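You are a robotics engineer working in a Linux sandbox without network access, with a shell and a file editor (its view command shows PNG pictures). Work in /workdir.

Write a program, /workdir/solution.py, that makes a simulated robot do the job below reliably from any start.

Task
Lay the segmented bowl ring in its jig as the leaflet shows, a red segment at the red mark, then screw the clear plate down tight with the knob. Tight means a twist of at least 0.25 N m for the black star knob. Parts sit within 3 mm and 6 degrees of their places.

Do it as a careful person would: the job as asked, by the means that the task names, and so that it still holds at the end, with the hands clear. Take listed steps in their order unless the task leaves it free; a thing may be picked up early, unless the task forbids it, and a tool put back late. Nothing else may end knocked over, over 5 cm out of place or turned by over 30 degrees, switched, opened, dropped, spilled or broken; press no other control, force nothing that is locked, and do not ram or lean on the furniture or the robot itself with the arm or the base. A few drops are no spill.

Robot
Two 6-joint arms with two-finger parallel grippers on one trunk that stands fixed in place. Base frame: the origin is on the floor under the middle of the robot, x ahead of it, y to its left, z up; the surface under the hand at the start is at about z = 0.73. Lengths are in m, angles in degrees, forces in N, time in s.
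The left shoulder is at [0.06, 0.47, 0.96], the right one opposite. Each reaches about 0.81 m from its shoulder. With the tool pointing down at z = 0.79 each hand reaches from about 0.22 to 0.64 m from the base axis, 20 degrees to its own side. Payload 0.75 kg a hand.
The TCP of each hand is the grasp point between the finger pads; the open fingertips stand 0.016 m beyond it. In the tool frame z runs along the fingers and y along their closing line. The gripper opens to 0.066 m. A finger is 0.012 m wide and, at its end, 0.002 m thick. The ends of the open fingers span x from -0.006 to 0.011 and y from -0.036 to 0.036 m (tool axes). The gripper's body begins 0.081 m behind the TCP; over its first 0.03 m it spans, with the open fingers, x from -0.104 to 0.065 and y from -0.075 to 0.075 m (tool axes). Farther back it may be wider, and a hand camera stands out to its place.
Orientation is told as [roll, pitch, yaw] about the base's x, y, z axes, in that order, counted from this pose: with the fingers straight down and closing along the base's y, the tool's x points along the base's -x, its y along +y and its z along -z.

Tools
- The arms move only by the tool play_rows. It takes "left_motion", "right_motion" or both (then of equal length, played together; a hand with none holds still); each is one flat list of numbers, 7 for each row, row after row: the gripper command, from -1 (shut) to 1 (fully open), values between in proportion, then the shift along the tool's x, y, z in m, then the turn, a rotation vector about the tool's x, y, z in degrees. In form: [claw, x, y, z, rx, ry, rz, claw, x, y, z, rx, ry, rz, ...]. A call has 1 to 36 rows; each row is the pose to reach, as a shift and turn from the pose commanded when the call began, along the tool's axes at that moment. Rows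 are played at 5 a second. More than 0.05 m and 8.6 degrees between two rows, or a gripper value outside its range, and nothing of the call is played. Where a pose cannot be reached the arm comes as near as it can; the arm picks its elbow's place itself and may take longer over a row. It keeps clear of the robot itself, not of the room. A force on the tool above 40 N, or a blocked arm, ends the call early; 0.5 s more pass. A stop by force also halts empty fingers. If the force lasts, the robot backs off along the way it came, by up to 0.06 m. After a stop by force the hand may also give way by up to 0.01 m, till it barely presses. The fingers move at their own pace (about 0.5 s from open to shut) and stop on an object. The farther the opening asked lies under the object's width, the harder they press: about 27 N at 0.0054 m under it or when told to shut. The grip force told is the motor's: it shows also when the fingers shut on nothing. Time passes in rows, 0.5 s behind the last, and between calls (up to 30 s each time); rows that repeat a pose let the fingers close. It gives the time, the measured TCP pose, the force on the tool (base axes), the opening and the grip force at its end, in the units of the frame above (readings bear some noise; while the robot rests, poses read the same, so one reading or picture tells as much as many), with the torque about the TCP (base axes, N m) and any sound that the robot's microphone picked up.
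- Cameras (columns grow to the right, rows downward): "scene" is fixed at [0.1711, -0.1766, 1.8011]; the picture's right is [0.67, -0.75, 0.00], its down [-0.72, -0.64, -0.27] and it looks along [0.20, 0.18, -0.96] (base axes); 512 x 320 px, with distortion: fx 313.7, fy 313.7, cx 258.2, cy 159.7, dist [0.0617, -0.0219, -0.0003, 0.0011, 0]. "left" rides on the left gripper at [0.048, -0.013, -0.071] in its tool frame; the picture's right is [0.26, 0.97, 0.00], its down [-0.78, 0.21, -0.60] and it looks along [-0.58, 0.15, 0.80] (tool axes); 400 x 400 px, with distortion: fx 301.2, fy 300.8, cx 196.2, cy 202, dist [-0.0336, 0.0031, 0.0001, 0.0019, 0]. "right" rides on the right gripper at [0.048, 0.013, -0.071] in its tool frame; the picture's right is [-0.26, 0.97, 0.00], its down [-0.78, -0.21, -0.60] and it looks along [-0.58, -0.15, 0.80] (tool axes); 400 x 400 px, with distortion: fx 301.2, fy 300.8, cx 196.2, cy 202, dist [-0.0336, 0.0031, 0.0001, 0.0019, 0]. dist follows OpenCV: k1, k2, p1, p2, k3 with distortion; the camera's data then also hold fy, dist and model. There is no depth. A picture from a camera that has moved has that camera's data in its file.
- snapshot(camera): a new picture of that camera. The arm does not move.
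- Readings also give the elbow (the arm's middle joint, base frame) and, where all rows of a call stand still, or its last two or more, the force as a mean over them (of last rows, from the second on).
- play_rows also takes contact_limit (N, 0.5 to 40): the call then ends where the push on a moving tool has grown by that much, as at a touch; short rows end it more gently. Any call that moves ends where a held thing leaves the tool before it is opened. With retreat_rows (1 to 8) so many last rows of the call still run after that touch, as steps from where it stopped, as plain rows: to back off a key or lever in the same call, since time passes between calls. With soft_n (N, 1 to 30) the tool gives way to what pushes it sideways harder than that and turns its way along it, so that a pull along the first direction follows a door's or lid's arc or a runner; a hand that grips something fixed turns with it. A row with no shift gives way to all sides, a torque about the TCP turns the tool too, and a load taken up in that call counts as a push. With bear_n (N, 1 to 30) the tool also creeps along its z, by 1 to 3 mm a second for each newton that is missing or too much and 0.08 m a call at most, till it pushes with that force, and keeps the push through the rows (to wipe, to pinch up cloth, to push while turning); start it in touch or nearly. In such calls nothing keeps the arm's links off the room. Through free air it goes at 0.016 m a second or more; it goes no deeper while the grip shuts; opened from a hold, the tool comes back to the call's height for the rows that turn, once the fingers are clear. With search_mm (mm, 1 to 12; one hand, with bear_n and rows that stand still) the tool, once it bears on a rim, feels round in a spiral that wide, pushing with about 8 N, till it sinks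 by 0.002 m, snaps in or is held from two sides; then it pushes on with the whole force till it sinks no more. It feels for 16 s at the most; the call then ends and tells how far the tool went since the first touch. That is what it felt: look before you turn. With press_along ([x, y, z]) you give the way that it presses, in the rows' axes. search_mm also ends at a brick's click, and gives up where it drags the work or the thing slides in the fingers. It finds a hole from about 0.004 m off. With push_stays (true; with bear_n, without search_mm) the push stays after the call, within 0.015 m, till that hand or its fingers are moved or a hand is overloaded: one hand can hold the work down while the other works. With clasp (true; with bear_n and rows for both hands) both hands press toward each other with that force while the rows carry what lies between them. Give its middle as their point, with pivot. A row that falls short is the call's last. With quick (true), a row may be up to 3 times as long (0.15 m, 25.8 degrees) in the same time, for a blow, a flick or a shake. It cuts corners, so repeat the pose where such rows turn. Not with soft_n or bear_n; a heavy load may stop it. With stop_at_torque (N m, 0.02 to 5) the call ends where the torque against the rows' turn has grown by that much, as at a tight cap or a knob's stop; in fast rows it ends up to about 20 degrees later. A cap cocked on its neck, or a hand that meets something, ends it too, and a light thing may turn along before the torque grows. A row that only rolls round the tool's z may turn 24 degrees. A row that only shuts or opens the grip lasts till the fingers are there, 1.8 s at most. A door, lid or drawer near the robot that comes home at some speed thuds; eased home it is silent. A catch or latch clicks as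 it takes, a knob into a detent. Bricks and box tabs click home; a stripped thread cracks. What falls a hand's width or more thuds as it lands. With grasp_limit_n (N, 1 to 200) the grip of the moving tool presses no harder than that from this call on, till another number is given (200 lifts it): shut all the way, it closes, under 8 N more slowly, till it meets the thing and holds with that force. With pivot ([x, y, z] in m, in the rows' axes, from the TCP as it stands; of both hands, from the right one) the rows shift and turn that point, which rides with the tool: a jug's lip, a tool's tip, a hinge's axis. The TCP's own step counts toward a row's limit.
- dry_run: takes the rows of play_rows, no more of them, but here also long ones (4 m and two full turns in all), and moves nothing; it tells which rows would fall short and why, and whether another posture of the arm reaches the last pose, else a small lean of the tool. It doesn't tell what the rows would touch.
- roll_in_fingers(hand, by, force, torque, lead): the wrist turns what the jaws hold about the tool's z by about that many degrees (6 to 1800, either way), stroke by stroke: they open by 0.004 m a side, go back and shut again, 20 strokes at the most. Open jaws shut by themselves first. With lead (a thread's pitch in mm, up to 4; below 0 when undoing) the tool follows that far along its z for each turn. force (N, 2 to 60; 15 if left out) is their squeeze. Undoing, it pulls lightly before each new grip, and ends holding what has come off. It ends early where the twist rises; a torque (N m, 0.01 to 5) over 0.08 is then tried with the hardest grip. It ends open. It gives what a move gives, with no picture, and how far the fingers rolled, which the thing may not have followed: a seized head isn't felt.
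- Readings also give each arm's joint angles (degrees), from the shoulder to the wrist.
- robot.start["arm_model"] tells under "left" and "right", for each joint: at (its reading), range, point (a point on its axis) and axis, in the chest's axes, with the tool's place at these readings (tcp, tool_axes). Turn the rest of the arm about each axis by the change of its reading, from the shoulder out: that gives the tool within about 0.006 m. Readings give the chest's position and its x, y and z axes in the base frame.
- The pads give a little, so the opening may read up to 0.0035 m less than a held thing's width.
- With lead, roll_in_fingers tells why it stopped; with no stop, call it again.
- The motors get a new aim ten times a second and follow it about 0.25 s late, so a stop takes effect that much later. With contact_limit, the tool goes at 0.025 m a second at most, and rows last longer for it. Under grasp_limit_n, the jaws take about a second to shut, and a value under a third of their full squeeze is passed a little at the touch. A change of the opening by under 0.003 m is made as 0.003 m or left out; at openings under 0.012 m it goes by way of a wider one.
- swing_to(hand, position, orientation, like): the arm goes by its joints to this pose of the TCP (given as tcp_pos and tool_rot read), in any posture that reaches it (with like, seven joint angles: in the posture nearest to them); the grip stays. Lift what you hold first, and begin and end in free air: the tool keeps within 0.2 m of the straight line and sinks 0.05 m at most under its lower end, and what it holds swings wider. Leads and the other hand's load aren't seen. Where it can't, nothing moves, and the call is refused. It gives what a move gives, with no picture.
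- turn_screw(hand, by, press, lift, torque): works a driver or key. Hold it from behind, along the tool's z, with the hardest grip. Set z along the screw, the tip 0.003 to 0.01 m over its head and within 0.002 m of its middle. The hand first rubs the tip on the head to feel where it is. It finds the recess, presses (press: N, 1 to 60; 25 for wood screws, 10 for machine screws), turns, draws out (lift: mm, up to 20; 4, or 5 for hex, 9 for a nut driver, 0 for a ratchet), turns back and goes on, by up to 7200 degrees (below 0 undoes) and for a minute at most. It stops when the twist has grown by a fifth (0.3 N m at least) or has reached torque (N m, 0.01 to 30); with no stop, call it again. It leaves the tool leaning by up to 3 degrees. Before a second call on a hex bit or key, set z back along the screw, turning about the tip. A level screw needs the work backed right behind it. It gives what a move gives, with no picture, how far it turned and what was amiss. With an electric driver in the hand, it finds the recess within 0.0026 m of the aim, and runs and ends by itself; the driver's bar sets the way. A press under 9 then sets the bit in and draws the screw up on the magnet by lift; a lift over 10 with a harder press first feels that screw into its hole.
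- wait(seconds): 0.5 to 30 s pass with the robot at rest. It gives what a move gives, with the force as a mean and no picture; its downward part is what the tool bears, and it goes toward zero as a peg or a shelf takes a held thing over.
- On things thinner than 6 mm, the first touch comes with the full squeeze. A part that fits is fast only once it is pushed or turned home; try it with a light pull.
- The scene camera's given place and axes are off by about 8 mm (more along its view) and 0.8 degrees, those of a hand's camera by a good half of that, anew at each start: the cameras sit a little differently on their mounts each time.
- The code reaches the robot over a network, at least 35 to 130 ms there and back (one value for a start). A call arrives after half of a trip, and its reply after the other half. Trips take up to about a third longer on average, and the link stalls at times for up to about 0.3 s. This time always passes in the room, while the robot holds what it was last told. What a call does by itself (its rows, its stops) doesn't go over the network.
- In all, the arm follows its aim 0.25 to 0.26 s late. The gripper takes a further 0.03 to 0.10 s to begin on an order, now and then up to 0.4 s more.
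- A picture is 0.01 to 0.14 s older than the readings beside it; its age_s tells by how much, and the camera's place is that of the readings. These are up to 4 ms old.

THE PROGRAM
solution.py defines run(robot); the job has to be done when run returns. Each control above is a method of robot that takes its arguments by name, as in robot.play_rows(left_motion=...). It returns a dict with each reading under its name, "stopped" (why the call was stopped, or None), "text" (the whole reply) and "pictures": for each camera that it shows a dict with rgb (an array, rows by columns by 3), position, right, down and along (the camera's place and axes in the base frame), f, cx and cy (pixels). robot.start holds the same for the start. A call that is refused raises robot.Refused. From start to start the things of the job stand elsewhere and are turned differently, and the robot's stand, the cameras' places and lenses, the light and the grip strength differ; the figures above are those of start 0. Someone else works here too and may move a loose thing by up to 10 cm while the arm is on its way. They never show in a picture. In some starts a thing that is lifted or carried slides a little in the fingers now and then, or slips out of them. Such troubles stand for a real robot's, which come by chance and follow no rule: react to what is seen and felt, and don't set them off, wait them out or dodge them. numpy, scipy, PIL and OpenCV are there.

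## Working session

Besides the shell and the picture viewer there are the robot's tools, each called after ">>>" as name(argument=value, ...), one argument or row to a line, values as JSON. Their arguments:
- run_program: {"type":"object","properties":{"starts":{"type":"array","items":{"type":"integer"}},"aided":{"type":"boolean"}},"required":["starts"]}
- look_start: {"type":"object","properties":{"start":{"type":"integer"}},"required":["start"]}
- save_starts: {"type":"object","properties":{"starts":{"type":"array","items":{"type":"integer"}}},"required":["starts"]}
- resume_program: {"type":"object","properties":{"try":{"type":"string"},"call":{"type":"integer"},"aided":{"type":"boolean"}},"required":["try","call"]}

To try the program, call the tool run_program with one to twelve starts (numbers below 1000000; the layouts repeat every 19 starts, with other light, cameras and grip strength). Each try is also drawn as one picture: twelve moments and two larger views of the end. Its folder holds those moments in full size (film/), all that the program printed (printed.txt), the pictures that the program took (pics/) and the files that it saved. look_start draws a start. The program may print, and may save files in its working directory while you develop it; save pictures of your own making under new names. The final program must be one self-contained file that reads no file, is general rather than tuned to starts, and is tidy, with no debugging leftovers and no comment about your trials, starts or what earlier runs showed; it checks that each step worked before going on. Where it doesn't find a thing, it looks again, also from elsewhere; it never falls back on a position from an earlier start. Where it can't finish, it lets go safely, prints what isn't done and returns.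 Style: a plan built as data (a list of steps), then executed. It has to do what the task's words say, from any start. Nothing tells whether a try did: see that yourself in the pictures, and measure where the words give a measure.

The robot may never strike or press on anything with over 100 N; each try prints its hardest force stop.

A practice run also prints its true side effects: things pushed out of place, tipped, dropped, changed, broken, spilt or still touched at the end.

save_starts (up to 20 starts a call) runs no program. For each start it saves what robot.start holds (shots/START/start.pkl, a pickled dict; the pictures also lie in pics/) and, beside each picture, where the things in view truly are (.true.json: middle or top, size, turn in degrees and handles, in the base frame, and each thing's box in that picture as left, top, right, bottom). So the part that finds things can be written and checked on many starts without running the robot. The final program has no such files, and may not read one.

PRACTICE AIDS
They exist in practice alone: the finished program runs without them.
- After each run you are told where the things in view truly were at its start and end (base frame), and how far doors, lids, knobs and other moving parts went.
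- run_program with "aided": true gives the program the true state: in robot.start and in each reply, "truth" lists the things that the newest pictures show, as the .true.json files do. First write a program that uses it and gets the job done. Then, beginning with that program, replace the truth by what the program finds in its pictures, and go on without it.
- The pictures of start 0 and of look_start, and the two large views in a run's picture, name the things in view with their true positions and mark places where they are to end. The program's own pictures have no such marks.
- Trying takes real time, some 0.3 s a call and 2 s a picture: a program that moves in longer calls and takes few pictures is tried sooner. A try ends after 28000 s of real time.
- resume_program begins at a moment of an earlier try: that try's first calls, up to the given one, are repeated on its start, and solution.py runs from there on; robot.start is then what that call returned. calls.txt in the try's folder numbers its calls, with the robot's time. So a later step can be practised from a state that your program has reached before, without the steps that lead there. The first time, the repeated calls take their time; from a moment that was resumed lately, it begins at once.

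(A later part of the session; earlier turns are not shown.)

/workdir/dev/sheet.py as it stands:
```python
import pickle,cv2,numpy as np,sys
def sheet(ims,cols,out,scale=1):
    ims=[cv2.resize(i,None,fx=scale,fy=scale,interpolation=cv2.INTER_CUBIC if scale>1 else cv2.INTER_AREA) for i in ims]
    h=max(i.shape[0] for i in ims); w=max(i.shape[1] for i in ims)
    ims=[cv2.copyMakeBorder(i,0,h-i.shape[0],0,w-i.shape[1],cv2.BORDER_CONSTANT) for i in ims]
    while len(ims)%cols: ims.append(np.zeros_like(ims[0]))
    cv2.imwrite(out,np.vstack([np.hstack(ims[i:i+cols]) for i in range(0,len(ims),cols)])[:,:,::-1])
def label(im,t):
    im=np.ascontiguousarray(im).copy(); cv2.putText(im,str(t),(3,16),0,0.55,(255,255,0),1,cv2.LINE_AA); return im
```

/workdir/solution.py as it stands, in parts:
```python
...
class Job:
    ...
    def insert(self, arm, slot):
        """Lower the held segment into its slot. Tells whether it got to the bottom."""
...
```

>>> run_program(
  starts=[124,125,126,127,128,129,130,131,132,133,134,135],
  aided=false,
)

```text
start 124: the program ran to its end; ended at 1238 s after 584 calls; force stops 0; side effects: none; picture: runs/048_start124/film.png
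truly, at the start (base frame, m): red segment middle [0.343, 0.082, 0.741], turned 5.0 degrees; pale segment middle [0.358, -0.303, 0.741], turned -135.0 degrees; dark segment middle [0.221, 0.086, 0.741], turned 135.0 degrees; pale segment middle [0.358, -0.23, 0.741], turned 16.0 degrees; red segment middle [0.411, -0.43, 0.741], turned -179.0 degrees; pale segment middle [0.333, 0.242, 0.741], turned -84.0 degrees; dark segment middle [0.252, -0.202, 0.741], turned -148.0 degrees; pale segment middle [0.241, 0.161, 0.741], turned -64.0 degrees; red segment middle [0.252, -0.455, 0.741], turned 65.0 degrees; pale segment middle [0.333, 0.181, 0.741], turned -74.0 degrees; dark segment middle [0.343, -0.366, 0.741], turned 47.0 degrees; pale segment middle [0.281, 0.019, 0.741], turned 179.0 degrees; clear press plate middle [0.468, 0.083, 0.742], turned -85.0 degrees; black star knob middle [0.489, -0.349, 0.742], turned -139.0 degrees; timber offcut middle [0.65, -0.115, 1.277], turned -85.0 degrees; ring leaflet middle [0.684, -0.1, 0.863], turned -90.0 degrees
truly, at the end (base frame, m): red segment middle [0.446, -0.047, 0.756], turned 150.0 degrees; pale segment middle [0.469, -0.069, 0.756], turned 120.0 degrees; dark segment middle [0.384, -0.046, 0.756], turned -150.0 degrees; pale segment middle [0.361, -0.13, 0.756], turned -60.0 degrees; red segment middle [0.353, -0.1, 0.756], turned -90.0 degrees; pale segment middle [0.361, -0.069, 0.756], turned -121.0 degrees; dark segment middle [0.384, -0.153, 0.756], turned -30.0 degrees; pale segment middle [0.416, -0.162, 0.756], turned 0.0 degrees; red segment middle [0.447, -0.154, 0.756], turned 31.0 degrees; pale segment middle [0.415, -0.038, 0.756], turned 180.0 degrees; dark segment middle [0.477,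 -0.1, 0.756], turned 90.0 degrees; pale segment middle [0.469, -0.131, 0.756], turned 61.0 degrees; clear press plate middle [0.415, -0.1, 0.779], turned 109.0 degrees; black star knob middle [0.415, -0.099, 0.803], turned -148.0 degrees; dark wooden button middle [0.315, 0.48, 0.749], turned -90.0 degrees; brass cap nut middle [0.315, 0.525, 0.758], turned -90.0 degrees
Trying again: the red part lies otherwise than it seemed
The knob is tight, at 0.45 N m.

start 125: the program ran to its end; ended at 1511 s after 675 calls; force stops 0; side effects: none; picture: runs/048_start125/film.png
truly, at the start (base frame, m): red segment middle [0.409, 0.171, 0.741], turned 132.0 degrees; pale segment middle [0.355, -0.106, 0.741], turned 151.0 degrees; dark segment middle [0.361, 0.037, 0.741], turned 100.0 degrees; pale segment middle [0.414, -0.316, 0.741], turned -2.0 degrees; red segment middle [0.41, -0.37, 0.741], turned 18.0 degrees; pale segment middle [0.474, 0.308, 0.741], turned -11.0 degrees; dark segment middle [0.45, -0.184, 0.741], turned -115.0 degrees; pale segment middle [0.414, 0.243, 0.741], turned 129.0 degrees; red segment middle [0.525, -0.396, 0.741], turned 9.0 degrees; pale segment middle [0.373, 0.303, 0.741], turned 93.0 degrees; dark segment middle [0.384, -0.249, 0.741], turned -8.0 degrees; pale segment middle [0.575, 0.148, 0.741], turned -18.0 degrees; clear press plate middle [0.621, 0.281, 0.742], turned 20.0 degrees; black star knob middle [0.574, -0.179, 0.742], turned -33.0 degrees
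truly, at the end (base frame, m): red segment middle [0.547, 0.003, 0.756], turned 150.0 degrees; pale segment middle [0.569, -0.019, 0.756], turned 120.0 degrees; dark segment middle [0.577, -0.05, 0.756], turned 90.0 degrees; pale segment middle [0.569, -0.081, 0.756], turned 60.0 degrees; red segment middle [0.453, -0.05, 0.756], turned -90.0 degrees; pale segment middle [0.462, -0.081, 0.756], turned -60.0 degrees; dark segment middle [0.485, -0.104, 0.756], turned -30.0 degrees; pale segment middle [0.515, 0.012, 0.756], turned -180.0 degrees; red segment middle [0.546, -0.104, 0.756], turned 30.0 degrees; pale segment middle [0.515, -0.112, 0.756], turned 0.0 degrees; dark segment middle [0.484, 0.004, 0.756], turned -150.0 degrees; pale segment middle [0.462, -0.019, 0.756], turned -120.0 degrees; clear press plate middle [0.516, -0.05, 0.779], turned 64.0 degrees; black star knob middle [0.515, -0.051, 0.803], turned -3.0 degrees; dark wooden button middle [0.415, 0.53, 0.749], turned -90.0 degrees; brass cap nut middle [0.415, 0.575, 0.758], turned -90.0 degrees
Trying again: the pale part lies otherwise than it seemed
The knob is tight, at 0.54 N m.

start 126: the program ran to its end; ended at 1276 s after 588 calls; force stops 0; side effects: none; picture: runs/048_start126/film.png
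truly, at the start (base frame, m): red segment middle [0.291, 0.152, 0.741], turned 19.0 degrees; pale segment middle [0.27, -0.269, 0.741], turned 107.0 degrees; dark segment middle [0.228, 0.081, 0.741], turned -179.0 degrees; pale segment middle [0.334, -0.242, 0.741], turned 0.0 degrees; red segment middle [0.443, -0.497, 0.741], turned 81.0 degrees; pale segment middle [0.278, 0.22, 0.741], turned -65.0 degrees; dark segment middle [0.293, -0.336, 0.741], turned 59.0 degrees; pale segment middle [0.252, -0.029, 0.741], turned 10.0 degrees; red segment middle [0.27, -0.429, 0.741], turned 170.0 degrees; pale segment middle [0.379, 0.185, 0.741], turned 13.0 degrees; dark segment middle [0.371, -0.365, 0.741], turned 92.0 degrees; pale segment middle [0.295, 0.047, 0.741], turned -45.0 degrees; clear press plate middle [0.535, 0.145, 0.742], turned -106.0 degrees; black star knob middle [0.408, -0.232, 0.742], turned 81.0 degrees; ring leaflet middle [0.651, -0.225, 0.863], turned -86.0 degrees
truly, at the end (base frame, m): red segment middle [0.446, -0.047, 0.756], turned 150.0 degrees; pale segment middle [0.415, -0.039, 0.756], turned 180.0 degrees; dark segment middle [0.384, -0.046, 0.756], turned -150.0 degrees; pale segment middle [0.469, -0.069, 0.756], turned 120.0 degrees; red segment middle [0.353, -0.1, 0.756], turned -90.0 degrees; pale segment middle [0.362, -0.131, 0.756], turned -60.0 degrees; dark segment middle [0.477, -0.1, 0.756], turned 90.0 degrees; pale segment middle [0.415, -0.163, 0.756], turned 0.0 degrees; red segment middle [0.446, -0.154, 0.756], turned 30.0 degrees; pale segment middle [0.361, -0.069, 0.756], turned -120.0 degrees; dark segment middle [0.384, -0.154, 0.756], turned -30.0 degrees; pale segment middle [0.469, -0.131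, 0.756], turned 60.0 degrees; clear press plate middle [0.415, -0.1, 0.779], turned 71.0 degrees; black star knob middle [0.415, -0.101, 0.803], turned -29.0 degrees; dark wooden button middle [0.315, 0.48, 0.749], turned -90.0 degrees; brass cap nut middle [0.315, 0.525, 0.758], turned -90.0 degrees
Trying again: the pale part lies otherwise than it seemed
The knob is tight, at 0.45 N m.

start 127: the program ran to its end; ended at 1588 s after 703 calls; force stops 0; side effects: none; picture: runs/048_start127/film.png
truly, at the start (base frame, m): red segment middle [0.403, 0.222, 0.741], turned -87.0 degrees; pale segment middle [0.517, -0.125, 0.741], turned -165.0 degrees; dark segment middle [0.359, 0.073, 0.741], turned 51.0 degrees; pale segment middle [0.337, -0.202, 0.741], turned 76.0 degrees; red segment middle [0.424, -0.296, 0.741], turned -148.0 degrees; pale segment middle [0.419, 0.439, 0.741], turned -155.0 degrees; dark segment middle [0.336, -0.127, 0.741], turned -12.0 degrees; pale segment middle [0.348, 0.23, 0.741], turned 56.0 degrees; red segment middle [0.425, -0.358, 0.741], turned -67.0 degrees; pale segment middle [0.434, 0.321, 0.741], turned 94.0 degrees; dark segment middle [0.54, -0.297, 0.741], turned -140.0 degrees; clear press plate middle [0.61, 0.294, 0.742], turned -109.0 degrees; black star knob middle [0.553, -0.199, 0.742], turned -110.0 degrees; pale cross head middle [0.565, 0.595, 0.753], turned -12.0 degrees; ring leaflet middle [0.725, -0.069, 0.863], turned -94.0 degrees; long pale square blank middle [0.7, 0.48, 1.288], turned -88.0 degrees
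truly, at the end (base frame, m): red segment middle [0.453, 0.0, 0.756], turned -90.0 degrees; pale segment middle [0.461, -0.031, 0.756], turned -60.0 degrees; dark segment middle [0.577, 0.001, 0.756], turned 90.0 degrees; pale segment middle [0.569, -0.031, 0.756], turned 60.0 degrees; red segment middle [0.547, -0.053, 0.756], turned 30.0 degrees; pale segment middle [0.515, 0.062, 0.756], turned 179.0 degrees; dark segment middle [0.484, -0.054, 0.756], turned -30.0 degrees; pale segment middle [0.461, 0.03, 0.756], turned -120.0 degrees; red segment middle [0.546, 0.054, 0.756], turned 150.0 degrees; pale segment middle [0.569, 0.031, 0.756], turned 120.0 degrees; dark segment middle [0.485, 0.054, 0.756], turned -151.0 degrees; pale segment middle [0.515, -0.062, 0.756], turned 0.0 degrees; clear press plate middle [0.515, 0.0, 0.779], turned -42.0 degrees; black star knob middle [0.515, -0.001, 0.803], turned 21.0 degrees; pale cross head middle [0.565, 0.595, 0.753], turned -12.0 degrees
Trying again: the knob part lies otherwise than it seemed
The knob is tight, at 0.64 N m.

start 128: the program ran to its end; ended at 1238 s after 606 calls; force stops 0; side effects: none; picture: runs/048_start128/film.png
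truly, at the start (base frame, m): red segment middle [0.438, 0.252, 0.741], turned -129.0 degrees; pale segment middle [0.382, -0.033, 0.741], turned 12.0 degrees; dark segment middle [0.418, 0.16, 0.741], turned 160.0 degrees; pale segment middle [0.46, -0.152, 0.741], turned -81.0 degrees; red segment middle [0.518, -0.335, 0.741], turned -45.0 degrees; pale segment middle [0.4, 0.448, 0.741], turned 167.0 degrees; dark segment middle [0.36, -0.193, 0.741], turned 78.0 degrees; pale segment middle [0.408, 0.343, 0.741], turned 108.0 degrees; red segment middle [0.428, -0.319, 0.741], turned -73.0 degrees; pale segment middle [0.484, 0.342, 0.741], turned 96.0 degrees; dark segment middle [0.412, -0.264, 0.741], turned 173.0 degrees; pale segment middle [0.342, 0.051, 0.741], turned -84.0 degrees; clear press plate middle [0.564, 0.194, 0.742], turned 4.0 degrees; black star knob middle [0.534, -0.186, 0.742], turned -72.0 degrees
truly, at the end (base frame, m): red segment middle [0.546, 0.054, 0.756], turned 150.0 degrees; pale segment middle [0.569, -0.03, 0.756], turned 60.0 degrees; dark segment middle [0.484, 0.053, 0.756], turned -150.0 degrees; pale segment middle [0.516, -0.062, 0.756], turned 0.0 degrees; red segment middle [0.547, -0.053, 0.756], turned 30.0 degrees; pale segment middle [0.462, -0.032, 0.756], turned -60.0 degrees; dark segment middle [0.485, -0.054, 0.756], turned -30.0 degrees; pale segment middle [0.461, 0.031, 0.756], turned -120.0 degrees; red segment middle [0.453, 0.0, 0.756], turned -90.0 degrees; pale segment middle [0.515, 0.062, 0.756], turned -180.0 degrees; dark segment middle [0.577, 0.001, 0.756], turned 90.0 degrees; pale segment middle [0.569, 0.031, 0.756], turned 120.0 degrees; clear press plate middle [0.515, 0.0, 0.779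], turned 69.0 degrees; black star knob middle [0.515, -0.001, 0.803], turned 17.0 degrees; dark wooden button middle [0.415, 0.58, 0.749], turned -90.0 degrees; brass cap nut middle [0.415, 0.625, 0.758], turned -90.0 degrees
The knob is tight, at 0.48 N m.

start 129: the program ran to its end; ended at 1372 s after 626 calls; force stops 0; side effects: none; picture: runs/048_start129/film.png
truly, at the start (base frame, m): red segment middle [0.398, 0.043, 0.741], turned -61.0 degrees; pale segment middle [0.564, -0.289, 0.741], turned 149.0 degrees; dark segment middle [0.366, -0.154, 0.741], turned -89.0 degrees; pale segment middle [0.386, -0.364, 0.741], turned 178.0 degrees; red segment middle [0.53, -0.525, 0.741], turned -25.0 degrees; pale segment middle [0.358, 0.177, 0.741], turned -85.0 degrees; dark segment middle [0.37, -0.222, 0.741], turned 170.0 degrees; pale segment middle [0.376, 0.123, 0.741], turned 1.0 degrees; red segment middle [0.383, -0.488, 0.741], turned 165.0 degrees; pale segment middle [0.531, 0.229, 0.741], turned -75.0 degrees; dark segment middle [0.485, -0.414, 0.741], turned 58.0 degrees; pale segment middle [0.459, 0.005, 0.741], turned 99.0 degrees; clear press plate middle [0.58, 0.091, 0.742], turned -81.0 degrees; black star knob middle [0.464, -0.283, 0.742], turned 13.0 degrees; ring leaflet middle [0.784, -0.15, 0.863], turned -90.0 degrees
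truly, at the end (base frame, m): red segment middle [0.546, -0.096, 0.756], turned 150.0 degrees; pale segment middle [0.569, -0.119, 0.756], turned 120.0 degrees; dark segment middle [0.484, -0.203, 0.756], turned -30.0 degrees; pale segment middle [0.569, -0.18, 0.756], turned 60.0 degrees; red segment middle [0.453, -0.15, 0.756], turned -90.0 degrees; pale segment middle [0.462, -0.119, 0.756], turned -120.0 degrees; dark segment middle [0.484, -0.096, 0.756], turned -150.0 degrees; pale segment middle [0.515, -0.088, 0.756], turned -180.0 degrees; red segment middle [0.546, -0.203, 0.756], turned 30.0 degrees; pale segment middle [0.461, -0.18, 0.756], turned -60.0 degrees; dark segment middle [0.577, -0.149, 0.756], turned 90.0 degrees; pale segment middle [0.515, -0.212, 0.756], turned 0.0 degrees; clear press plate middle [0.514, -0.15, 0.779], turned 147.0 degrees; black star knob middle [0.514, -0.15, 0.803], turned -114.0 degrees; brass cap nut middle [0.415, 0.475, 0.758], turned -90.0 degrees; brass ferrule middle [0.415, 0.522, 0.757], turned -90.0 degrees
Trying again: the pale segment cannot be made out between the fingers
The knob is tight, at 0.54 N m.

start 130: the program ran to its end; ended at 1364 s after 625 calls; force stops 0; side effects: none; picture: runs/048_start130/film.png
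truly, at the start (base frame, m): red segment middle [0.392, 0.096, 0.741], turned 27.0 degrees; pale segment middle [0.42, -0.304, 0.741], turned -29.0 degrees; dark segment middle [0.294, -0.09, 0.741], turned 54.0 degrees; pale segment middle [0.28, -0.451, 0.741], turned -86.0 degrees; red segment middle [0.476, -0.38, 0.741], turned 98.0 degrees; pale segment middle [0.331, 0.224, 0.741], turned -82.0 degrees; dark segment middle [0.342, -0.292, 0.741], turned 132.0 degrees; pale segment middle [0.304, 0.109, 0.741], turned 114.0 degrees; red segment middle [0.329, -0.538, 0.741], turned -82.0 degrees; pale segment middle [0.374, 0.17, 0.741], turned 11.0 degrees; dark segment middle [0.464, -0.441, 0.741], turned -5.0 degrees; pale segment middle [0.372, 0.019, 0.741], turned -1.0 degrees; clear press plate middle [0.532, 0.118, 0.742], turned -83.0 degrees; black star knob middle [0.542, -0.291, 0.742], turned 178.0 degrees; ring leaflet middle [0.734, -0.15, 0.863], turned -90.0 degrees
truly, at the end (base frame, m): dark segment middle [0.434, -0.204, 0.756], turned -30.0 degrees; pale segment middle [0.465, -0.088, 0.756], turned -180.0 degrees; red segment middle [0.403, -0.15, 0.756], turned -90.0 degrees; pale segment middle [0.412, -0.181, 0.756], turned -60.0 degrees; dark segment middle [0.435, -0.096, 0.756], turned -150.0 degrees; pale segment middle [0.466, -0.212, 0.756], turned 0.0 degrees; pale segment middle [0.412, -0.119, 0.756], turned -120.0 degrees; clear press plate middle [0.465, -0.15, 0.779], turned 102.0 degrees; black star knob middle [0.465, -0.149, 0.803], turned 147.0 degrees; brass cap nut middle [0.365, 0.475, 0.758], turned -90.0 degrees; brass ferrule middle [0.365, 0.522, 0.757], turned -90.0 degrees; fittings block middle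 [0.365, 0.5, 0.74], turned -90.0 degrees; pale cross head middle [0.515, 0.445, 0.753], turned -12.0 degrees; dark tapered head middle [0.545, 0.55, 0.767], turned -90.0 degrees
The knob is tight, at 0.52 N m.

start 131: the program ran to its end; ended at 1216 s after 573 calls; force stops 0; side effects: none; picture: runs/048_start131/film.png
truly, at the start (base frame, m): red segment middle [0.472, 0.246, 0.741], turned 27.0 degrees; pale segment middle [0.367, -0.181, 0.741], turned 47.0 degrees; dark segment middle [0.336, 0.011, 0.741], turned 141.0 degrees; pale segment middle [0.371, -0.27, 0.741], turned 100.0 degrees; red segment middle [0.588, -0.351, 0.741], turned 0.0 degrees; pale segment middle [0.388, 0.255, 0.741], turned -63.0 degrees; dark segment middle [0.298, -0.172, 0.741], turned -2.0 degrees; pale segment middle [0.309, 0.294, 0.741], turned 58.0 degrees; red segment middle [0.291, -0.344, 0.741], turned -59.0 degrees; pale segment middle [0.482, 0.365, 0.741], turned -63.0 degrees; dark segment middle [0.473, -0.243, 0.741], turned -115.0 degrees; pale segment middle [0.498, 0.121, 0.741], turned 172.0 degrees; clear press plate middle [0.632, 0.286, 0.742], turned -159.0 degrees; black star knob middle [0.458, -0.127, 0.742], turned 97.0 degrees; ring leaflet middle [0.679, -0.079, 0.863], turned -102.0 degrees
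truly, at the end (base frame, m): red segment middle [0.497, 0.053, 0.756], turned 150.0 degrees; pale segment middle [0.465, -0.062, 0.756], turned 0.0 degrees; dark segment middle [0.434, -0.054, 0.756], turned -30.0 degrees; pale segment middle [0.519, -0.031, 0.756], turned 60.0 degrees; red segment middle [0.497, -0.053, 0.756], turned 30.0 degrees; pale segment middle [0.519, 0.031, 0.756], turned 120.0 degrees; dark segment middle [0.434, 0.054, 0.756], turned -150.0 degrees; pale segment middle [0.465, 0.062, 0.756], turned 180.0 degrees; red segment middle [0.403, 0.001, 0.756], turned -90.0 degrees; pale segment middle [0.412, 0.032, 0.756], turned -120.0 degrees; dark segment middle [0.527, 0.0, 0.756], turned 90.0 degrees; pale segment middle [0.411, -0.031, 0.756], turned -60.0 degrees; clear press plate middle [0.466, 0.0, 0.779], turned -151.0 degrees; black star knob middle [0.464, 0.0, 0.803], turned -87.0 degrees; pale cross head middle [0.515, 0.595, 0.753], turned -12.0 degrees
The knob is tight, at 0.45 N m.

start 132: the program ran to its end; ended at 1395 s after 626 calls; force stops 0; side effects: none; picture: runs/048_start132/film.png
truly, at the start (base frame, m): red segment middle [0.472, 0.224, 0.741], turned 120.0 degrees; pale segment middle [0.357, -0.159, 0.741], turned -98.0 degrees; dark segment middle [0.357, 0.078, 0.741], turned 73.0 degrees; pale segment middle [0.337, -0.363, 0.741], turned 104.0 degrees; red segment middle [0.64, -0.282, 0.741], turned 9.0 degrees; pale segment middle [0.416, 0.292, 0.741], turned -12.0 degrees; dark segment middle [0.34, -0.219, 0.741], turned -103.0 degrees; pale segment middle [0.38, 0.222, 0.741], turned 60.0 degrees; red segment middle [0.434, -0.468, 0.741], turned 107.0 degrees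; pale segment middle [0.61, 0.32, 0.741], turned 154.0 degrees; dark segment middle [0.491, -0.325, 0.741], turned 1.0 degrees; pale segment middle [0.443, 0.061, 0.741], turned -142.0 degrees; clear press plate middle [0.595, 0.117, 0.742], turned -91.0 degrees; black star knob middle [0.629, -0.355, 0.742], turned 100.0 degrees
truly, at the end (base frame, m): red segment middle [0.546, -0.046, 0.756], turned 150.0 degrees; pale segment middle [0.569, -0.131, 0.756], turned 60.0 degrees; dark segment middle [0.484, -0.046, 0.756], turned -150.0 degrees; pale segment middle [0.569, -0.069, 0.756], turned 120.0 degrees; red segment middle [0.546, -0.154, 0.756], turned 30.0 degrees; pale segment middle [0.462, -0.068, 0.756], turned -120.0 degrees; dark segment middle [0.483, -0.153, 0.756], turned -30.0 degrees; pale segment middle [0.516, -0.162, 0.756], turned 0.0 degrees; red segment middle [0.453, -0.099, 0.756], turned -90.0 degrees; pale segment middle [0.461, -0.131, 0.756], turned -60.0 degrees; dark segment middle [0.577, -0.1, 0.756], turned 90.0 degrees; pale segment middle [0.515, -0.038, 0.756], turned 180.0 degrees; clear press plate middle [0.515, -0.1, 0.779], turned -146.0 degrees; black star knob middle [0.516, -0.099, 0.803], turned 137.0 degrees; dark wooden button middle [0.415, 0.48, 0.749], turned -90.0 degrees; brass cap nut middle [0.415, 0.525, 0.758], turned -90.0 degrees
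The knob is tight, at 0.48 N m.

start 133: the program ran to its end; ended at 1348 s after 630 calls; force stops 0; side effects: none; picture: runs/048_start133/film.png
truly, at the start (base frame, m): red segment middle [0.413, 0.228, 0.741], turned -36.0 degrees; pale segment middle [0.433, -0.177, 0.741], turned 179.0 degrees; dark segment middle [0.324, 0.092, 0.741], turned 24.0 degrees; pale segment middle [0.441, -0.25, 0.741], turned -165.0 degrees; red segment middle [0.431, -0.435, 0.741], turned -10.0 degrees; pale segment middle [0.364, 0.332, 0.741], turned -176.0 degrees; dark segment middle [0.312, -0.184, 0.741], turned -118.0 degrees; pale segment middle [0.326, 0.237, 0.741], turned -116.0 degrees; red segment middle [0.394, -0.32, 0.741], turned -87.0 degrees; pale segment middle [0.484, 0.345, 0.741], turned 110.0 degrees; dark segment middle [0.512, -0.364, 0.741], turned 144.0 degrees; pale segment middle [0.336, 0.017, 0.741], turned 8.0 degrees; clear press plate middle [0.532, 0.201, 0.742], turned -93.0 degrees; black star knob middle [0.55, -0.235, 0.742], turned -43.0 degrees; timber offcut middle [0.7, 0.105, 1.282], turned -91.0 degrees
truly, at the end (base frame, m): red segment middle [0.496, 0.004, 0.756], turned 150.0 degrees; pale segment middle [0.411, -0.081, 0.756], turned -60.0 degrees; dark segment middle [0.434, 0.004, 0.756], turned -150.0 degrees; pale segment middle [0.519, -0.08, 0.756], turned 60.0 degrees; red segment middle [0.497, -0.103, 0.756], turned 30.0 degrees; pale segment middle [0.465, -0.112, 0.756], turned 0.0 degrees; dark segment middle [0.527, -0.049, 0.756], turned 90.0 degrees; pale segment middle [0.465, 0.012, 0.756], turned -180.0 degrees; red segment middle [0.403, -0.049, 0.756], turned -90.0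 degrees; pale segment middle [0.411, -0.018, 0.756], turned -120.0 degrees; dark segment middle [0.434, -0.103, 0.756], turned -30.0 degrees; pale segment middle [0.519, -0.018, 0.756], turned 120.0 degrees; clear press plate middle [0.465, -0.05, 0.779], turned 164.0 degrees; black star knob middle [0.465, -0.051, 0.803], turned 1.0 degrees; dark wooden button middle [0.365, 0.53, 0.749], turned -90.0 degrees; brass cap nut middle [0.365, 0.575, 0.758], turned -90.0 degrees
The knob is tight, at 0.49 N m.

start 134: the program ran to its end; ended at 1246 s after 578 calls; force stops 0; side effects: none; picture: runs/048_start134/film.png
truly, at the start (base frame, m): red segment middle [0.38, 0.241, 0.741], turned -134.0 degrees; pale segment middle [0.404, -0.244, 0.741], turned 80.0 degrees; dark segment middle [0.285, -0.012, 0.741], turned 150.0 degrees; pale segment middle [0.328, -0.231, 0.741], turned 175.0 degrees; red segment middle [0.406, -0.348, 0.741], turned 41.0 degrees; pale segment middle [0.291, 0.358, 0.741], turned 16.0 degrees; dark segment middle [0.252, -0.256, 0.741], turned -157.0 degrees; pale segment middle [0.25, 0.157, 0.741], turned -5.0 degrees; red segment middle [0.256, -0.413, 0.741], turned 157.0 degrees; pale segment middle [0.313, 0.238, 0.741], turned -138.0 degrees; dark segment middle [0.303, -0.331, 0.741], turned -88.0 degrees; pale segment middle [0.297, 0.092, 0.741], turned -165.0 degrees; clear press plate middle [0.549, 0.249, 0.742], turned 108.0 degrees; black star knob middle [0.468, -0.263, 0.742], turned 63.0 degrees; dark wooden button middle [0.315, 0.53, 0.749], turned -90.0 degrees; pale cross head middle [0.465, 0.545, 0.753], turned -12.0 degrees
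truly, at the end (base frame, m): red segment middle [0.446, 0.004, 0.756], turned 150.0 degrees; pale segment middle [0.468, -0.081, 0.756], turned 60.0 degrees; dark segment middle [0.383, -0.103, 0.756], turned -30.0 degrees; pale segment middle [0.414, -0.112, 0.756], turned 0.0 degrees; red segment middle [0.353, -0.049, 0.756], turned -90.0 degrees; pale segment middle [0.415, 0.012, 0.756], turned 180.0 degrees; dark segment middle [0.385, 0.004, 0.756], turned -150.0 degrees; pale segment middle [0.361, -0.08, 0.756], turned -60.0 degrees; red segment middle [0.445, -0.104, 0.756], turned 30.0 degrees; pale segment middle [0.469, -0.019, 0.756], turned 120.0 degrees; dark segment middle [0.477, -0.05, 0.756], turned 90.0 degrees; pale segment middle [0.362, -0.018, 0.756], turned -120.0 degrees; clear press plate middle [0.415, -0.05, 0.779], turned 69.0 degrees; black star knob middle [0.416, -0.05, 0.803], turned 71.0 degrees; dark wooden button middle [0.315, 0.53, 0.749], turned -90.0 degrees; brass cap nut middle [0.315, 0.575, 0.758], turned -90.0 degrees
Trying again: the pale part was not where it had been
The knob is tight, at 0.51 N m.

start 135: the program ran to its end; ended at 1312 s after 615 calls; force stops 0; side effects: none; picture: runs/048_start135/film.png
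truly, at the start (base frame, m): red segment middle [0.362, 0.146, 0.741], turned -96.0 degrees; pale segment middle [0.291, -0.206, 0.741], turned -124.0 degrees; dark segment middle [0.302, -0.13, 0.741], turned -111.0 degrees; pale segment middle [0.421, -0.233, 0.741], turned -116.0 degrees; red segment middle [0.385, -0.423, 0.741], turned 135.0 degrees; pale segment middle [0.403, 0.301, 0.741], turned -2.0 degrees; dark segment middle [0.349, -0.251, 0.741], turned -68.0 degrees; pale segment middle [0.288, 0.2, 0.741], turned 171.0 degrees; red segment middle [0.291, -0.441, 0.741], turned -50.0 degrees; pale segment middle [0.288, 0.116, 0.741], turned -80.0 degrees; dark segment middle [0.502, -0.405, 0.741], turned -122.0 degrees; pale segment middle [0.336, 0.043, 0.741], turned -116.0 degrees; clear press plate middle [0.543, 0.186, 0.742], turned -111.0 degrees; black star knob middle [0.456, -0.308, 0.742], turned 135.0 degrees; ring leaflet middle [0.668, -0.176, 0.863], turned -90.0 degrees; timber offcut middle [0.7, 0.14, 1.28], turned -94.0 degrees
truly, at the end (base frame, m): red segment middle [0.496, -0.046, 0.756], turned 150.0 degrees; pale segment middle [0.519, -0.13, 0.756], turned 61.0 degrees; dark segment middle [0.435, -0.046, 0.756], turned -150.0 degrees; pale segment middle [0.519, -0.069, 0.756], turned 120.0 degrees; red segment middle [0.403, -0.099, 0.756], turned -90.0 degrees; pale segment middle [0.411, -0.13, 0.756], turned -60.0 degrees; dark segment middle [0.527, -0.099, 0.756], turned 91.0 degrees; pale segment middle [0.412, -0.068, 0.756], turned -120.0 degrees; red segment middle [0.497, -0.153, 0.756], turned 30.0 degrees; pale segment middle [0.465, -0.162, 0.756], turned 0.0 degrees; dark segment middle [0.434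, -0.153, 0.756], turned -30.0 degrees; pale segment middle [0.465, -0.038, 0.756], turned 180.0 degrees; clear press plate middle [0.465, -0.1, 0.779], turned 79.0 degrees; black star knob middle [0.466, -0.1, 0.803], turned 115.0 degrees; dark wooden button middle [0.365, 0.48, 0.749], turned -90.0 degrees; fittings block middle [0.365, 0.55, 0.74], turned -90.0 degrees
The knob is tight, at 0.59 N m.
```

```bash
cd /workdir
cmp solution.py runs/048_start130/solution.py && echo "identical to the tested file"
grep -n -i -E "debug|pickle|open\(|truth|imread|imwrite|trial|start [0-9]|run [0-9]|TODO" solution.py; echo "--- prints and comments"; grep -n -E "print\(|  # " solution.py
python3 - <<'EOF'
import sys,glob,os,cv2; sys.path.insert(0,'/workdir/dev'); os.chdir('/workdir/dev')
from sheet import sheet,label
fs=sorted(glob.glob('../runs/048_start130/pics/*.png'),key=lambda f:int(os.path.basename(f).split('_')[0]))
sheet([label(cv2.imread(f)[:,:,::-1].copy(),os.path.basename(f)) for f in (fs[-8],fs[-7],fs[-1])],3,'a.png')
EOF
```

```text
identical to the tested file
--- prints and comments
38:TIGHT = 0.45  # N m; the task asks for 0.25 at least
466:GLARE = 246  # a colour with more red than this is overexposed, and its hue tells nothing
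940:WORK_AREA = shift(0.45, 0, BENCH_Z)  # the middle of the area in which the jig is looked for
1513:    # ------------------------------------------------------------ taking and letting go
1620:    # ------------------------------------------------------------ the ring
1679:    # ------------------------------------------------------------ the clamp
1785:                print(f"The knob is tight, at {twist:.2f} N m.")
1790:    # ------------------------------------------------------------ getting out of trouble
1817:                print("Trying again:", trouble)
1842:            print(f"Gave up ({trouble}). Not done:", "; ".join(title for title, *_ in PLAN[index:]))
1847:        print("The hands could not be withdrawn:", trouble)
```

View /workdir/dev/a.png

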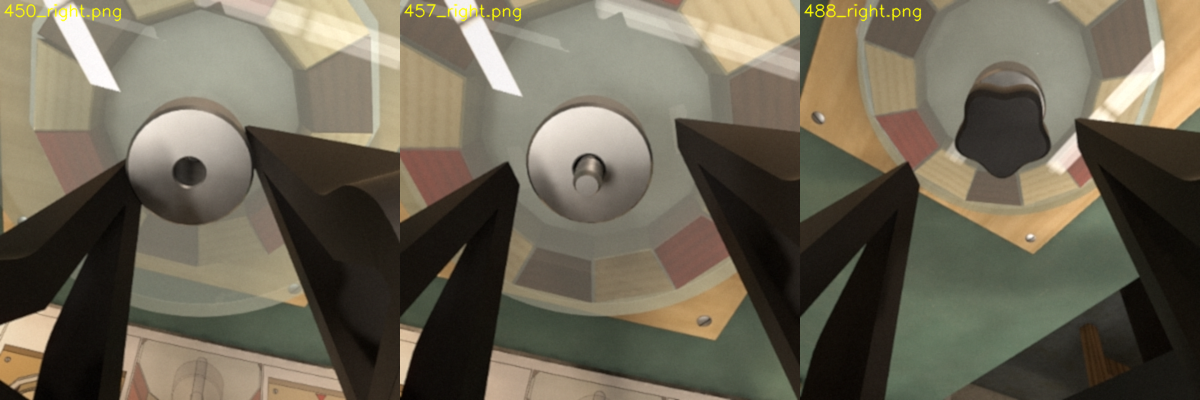

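```bash
cd /workdir && cmp solution.py old/final_b.py && echo same && python3 -m py_compile solution.py && echo compiles && wc -l solution.py && grep -nE "open\(|pickle|np\.load|imread|imwrite|truth" solution.py | head
```

```text
same
compiles
1847 solution.py
```

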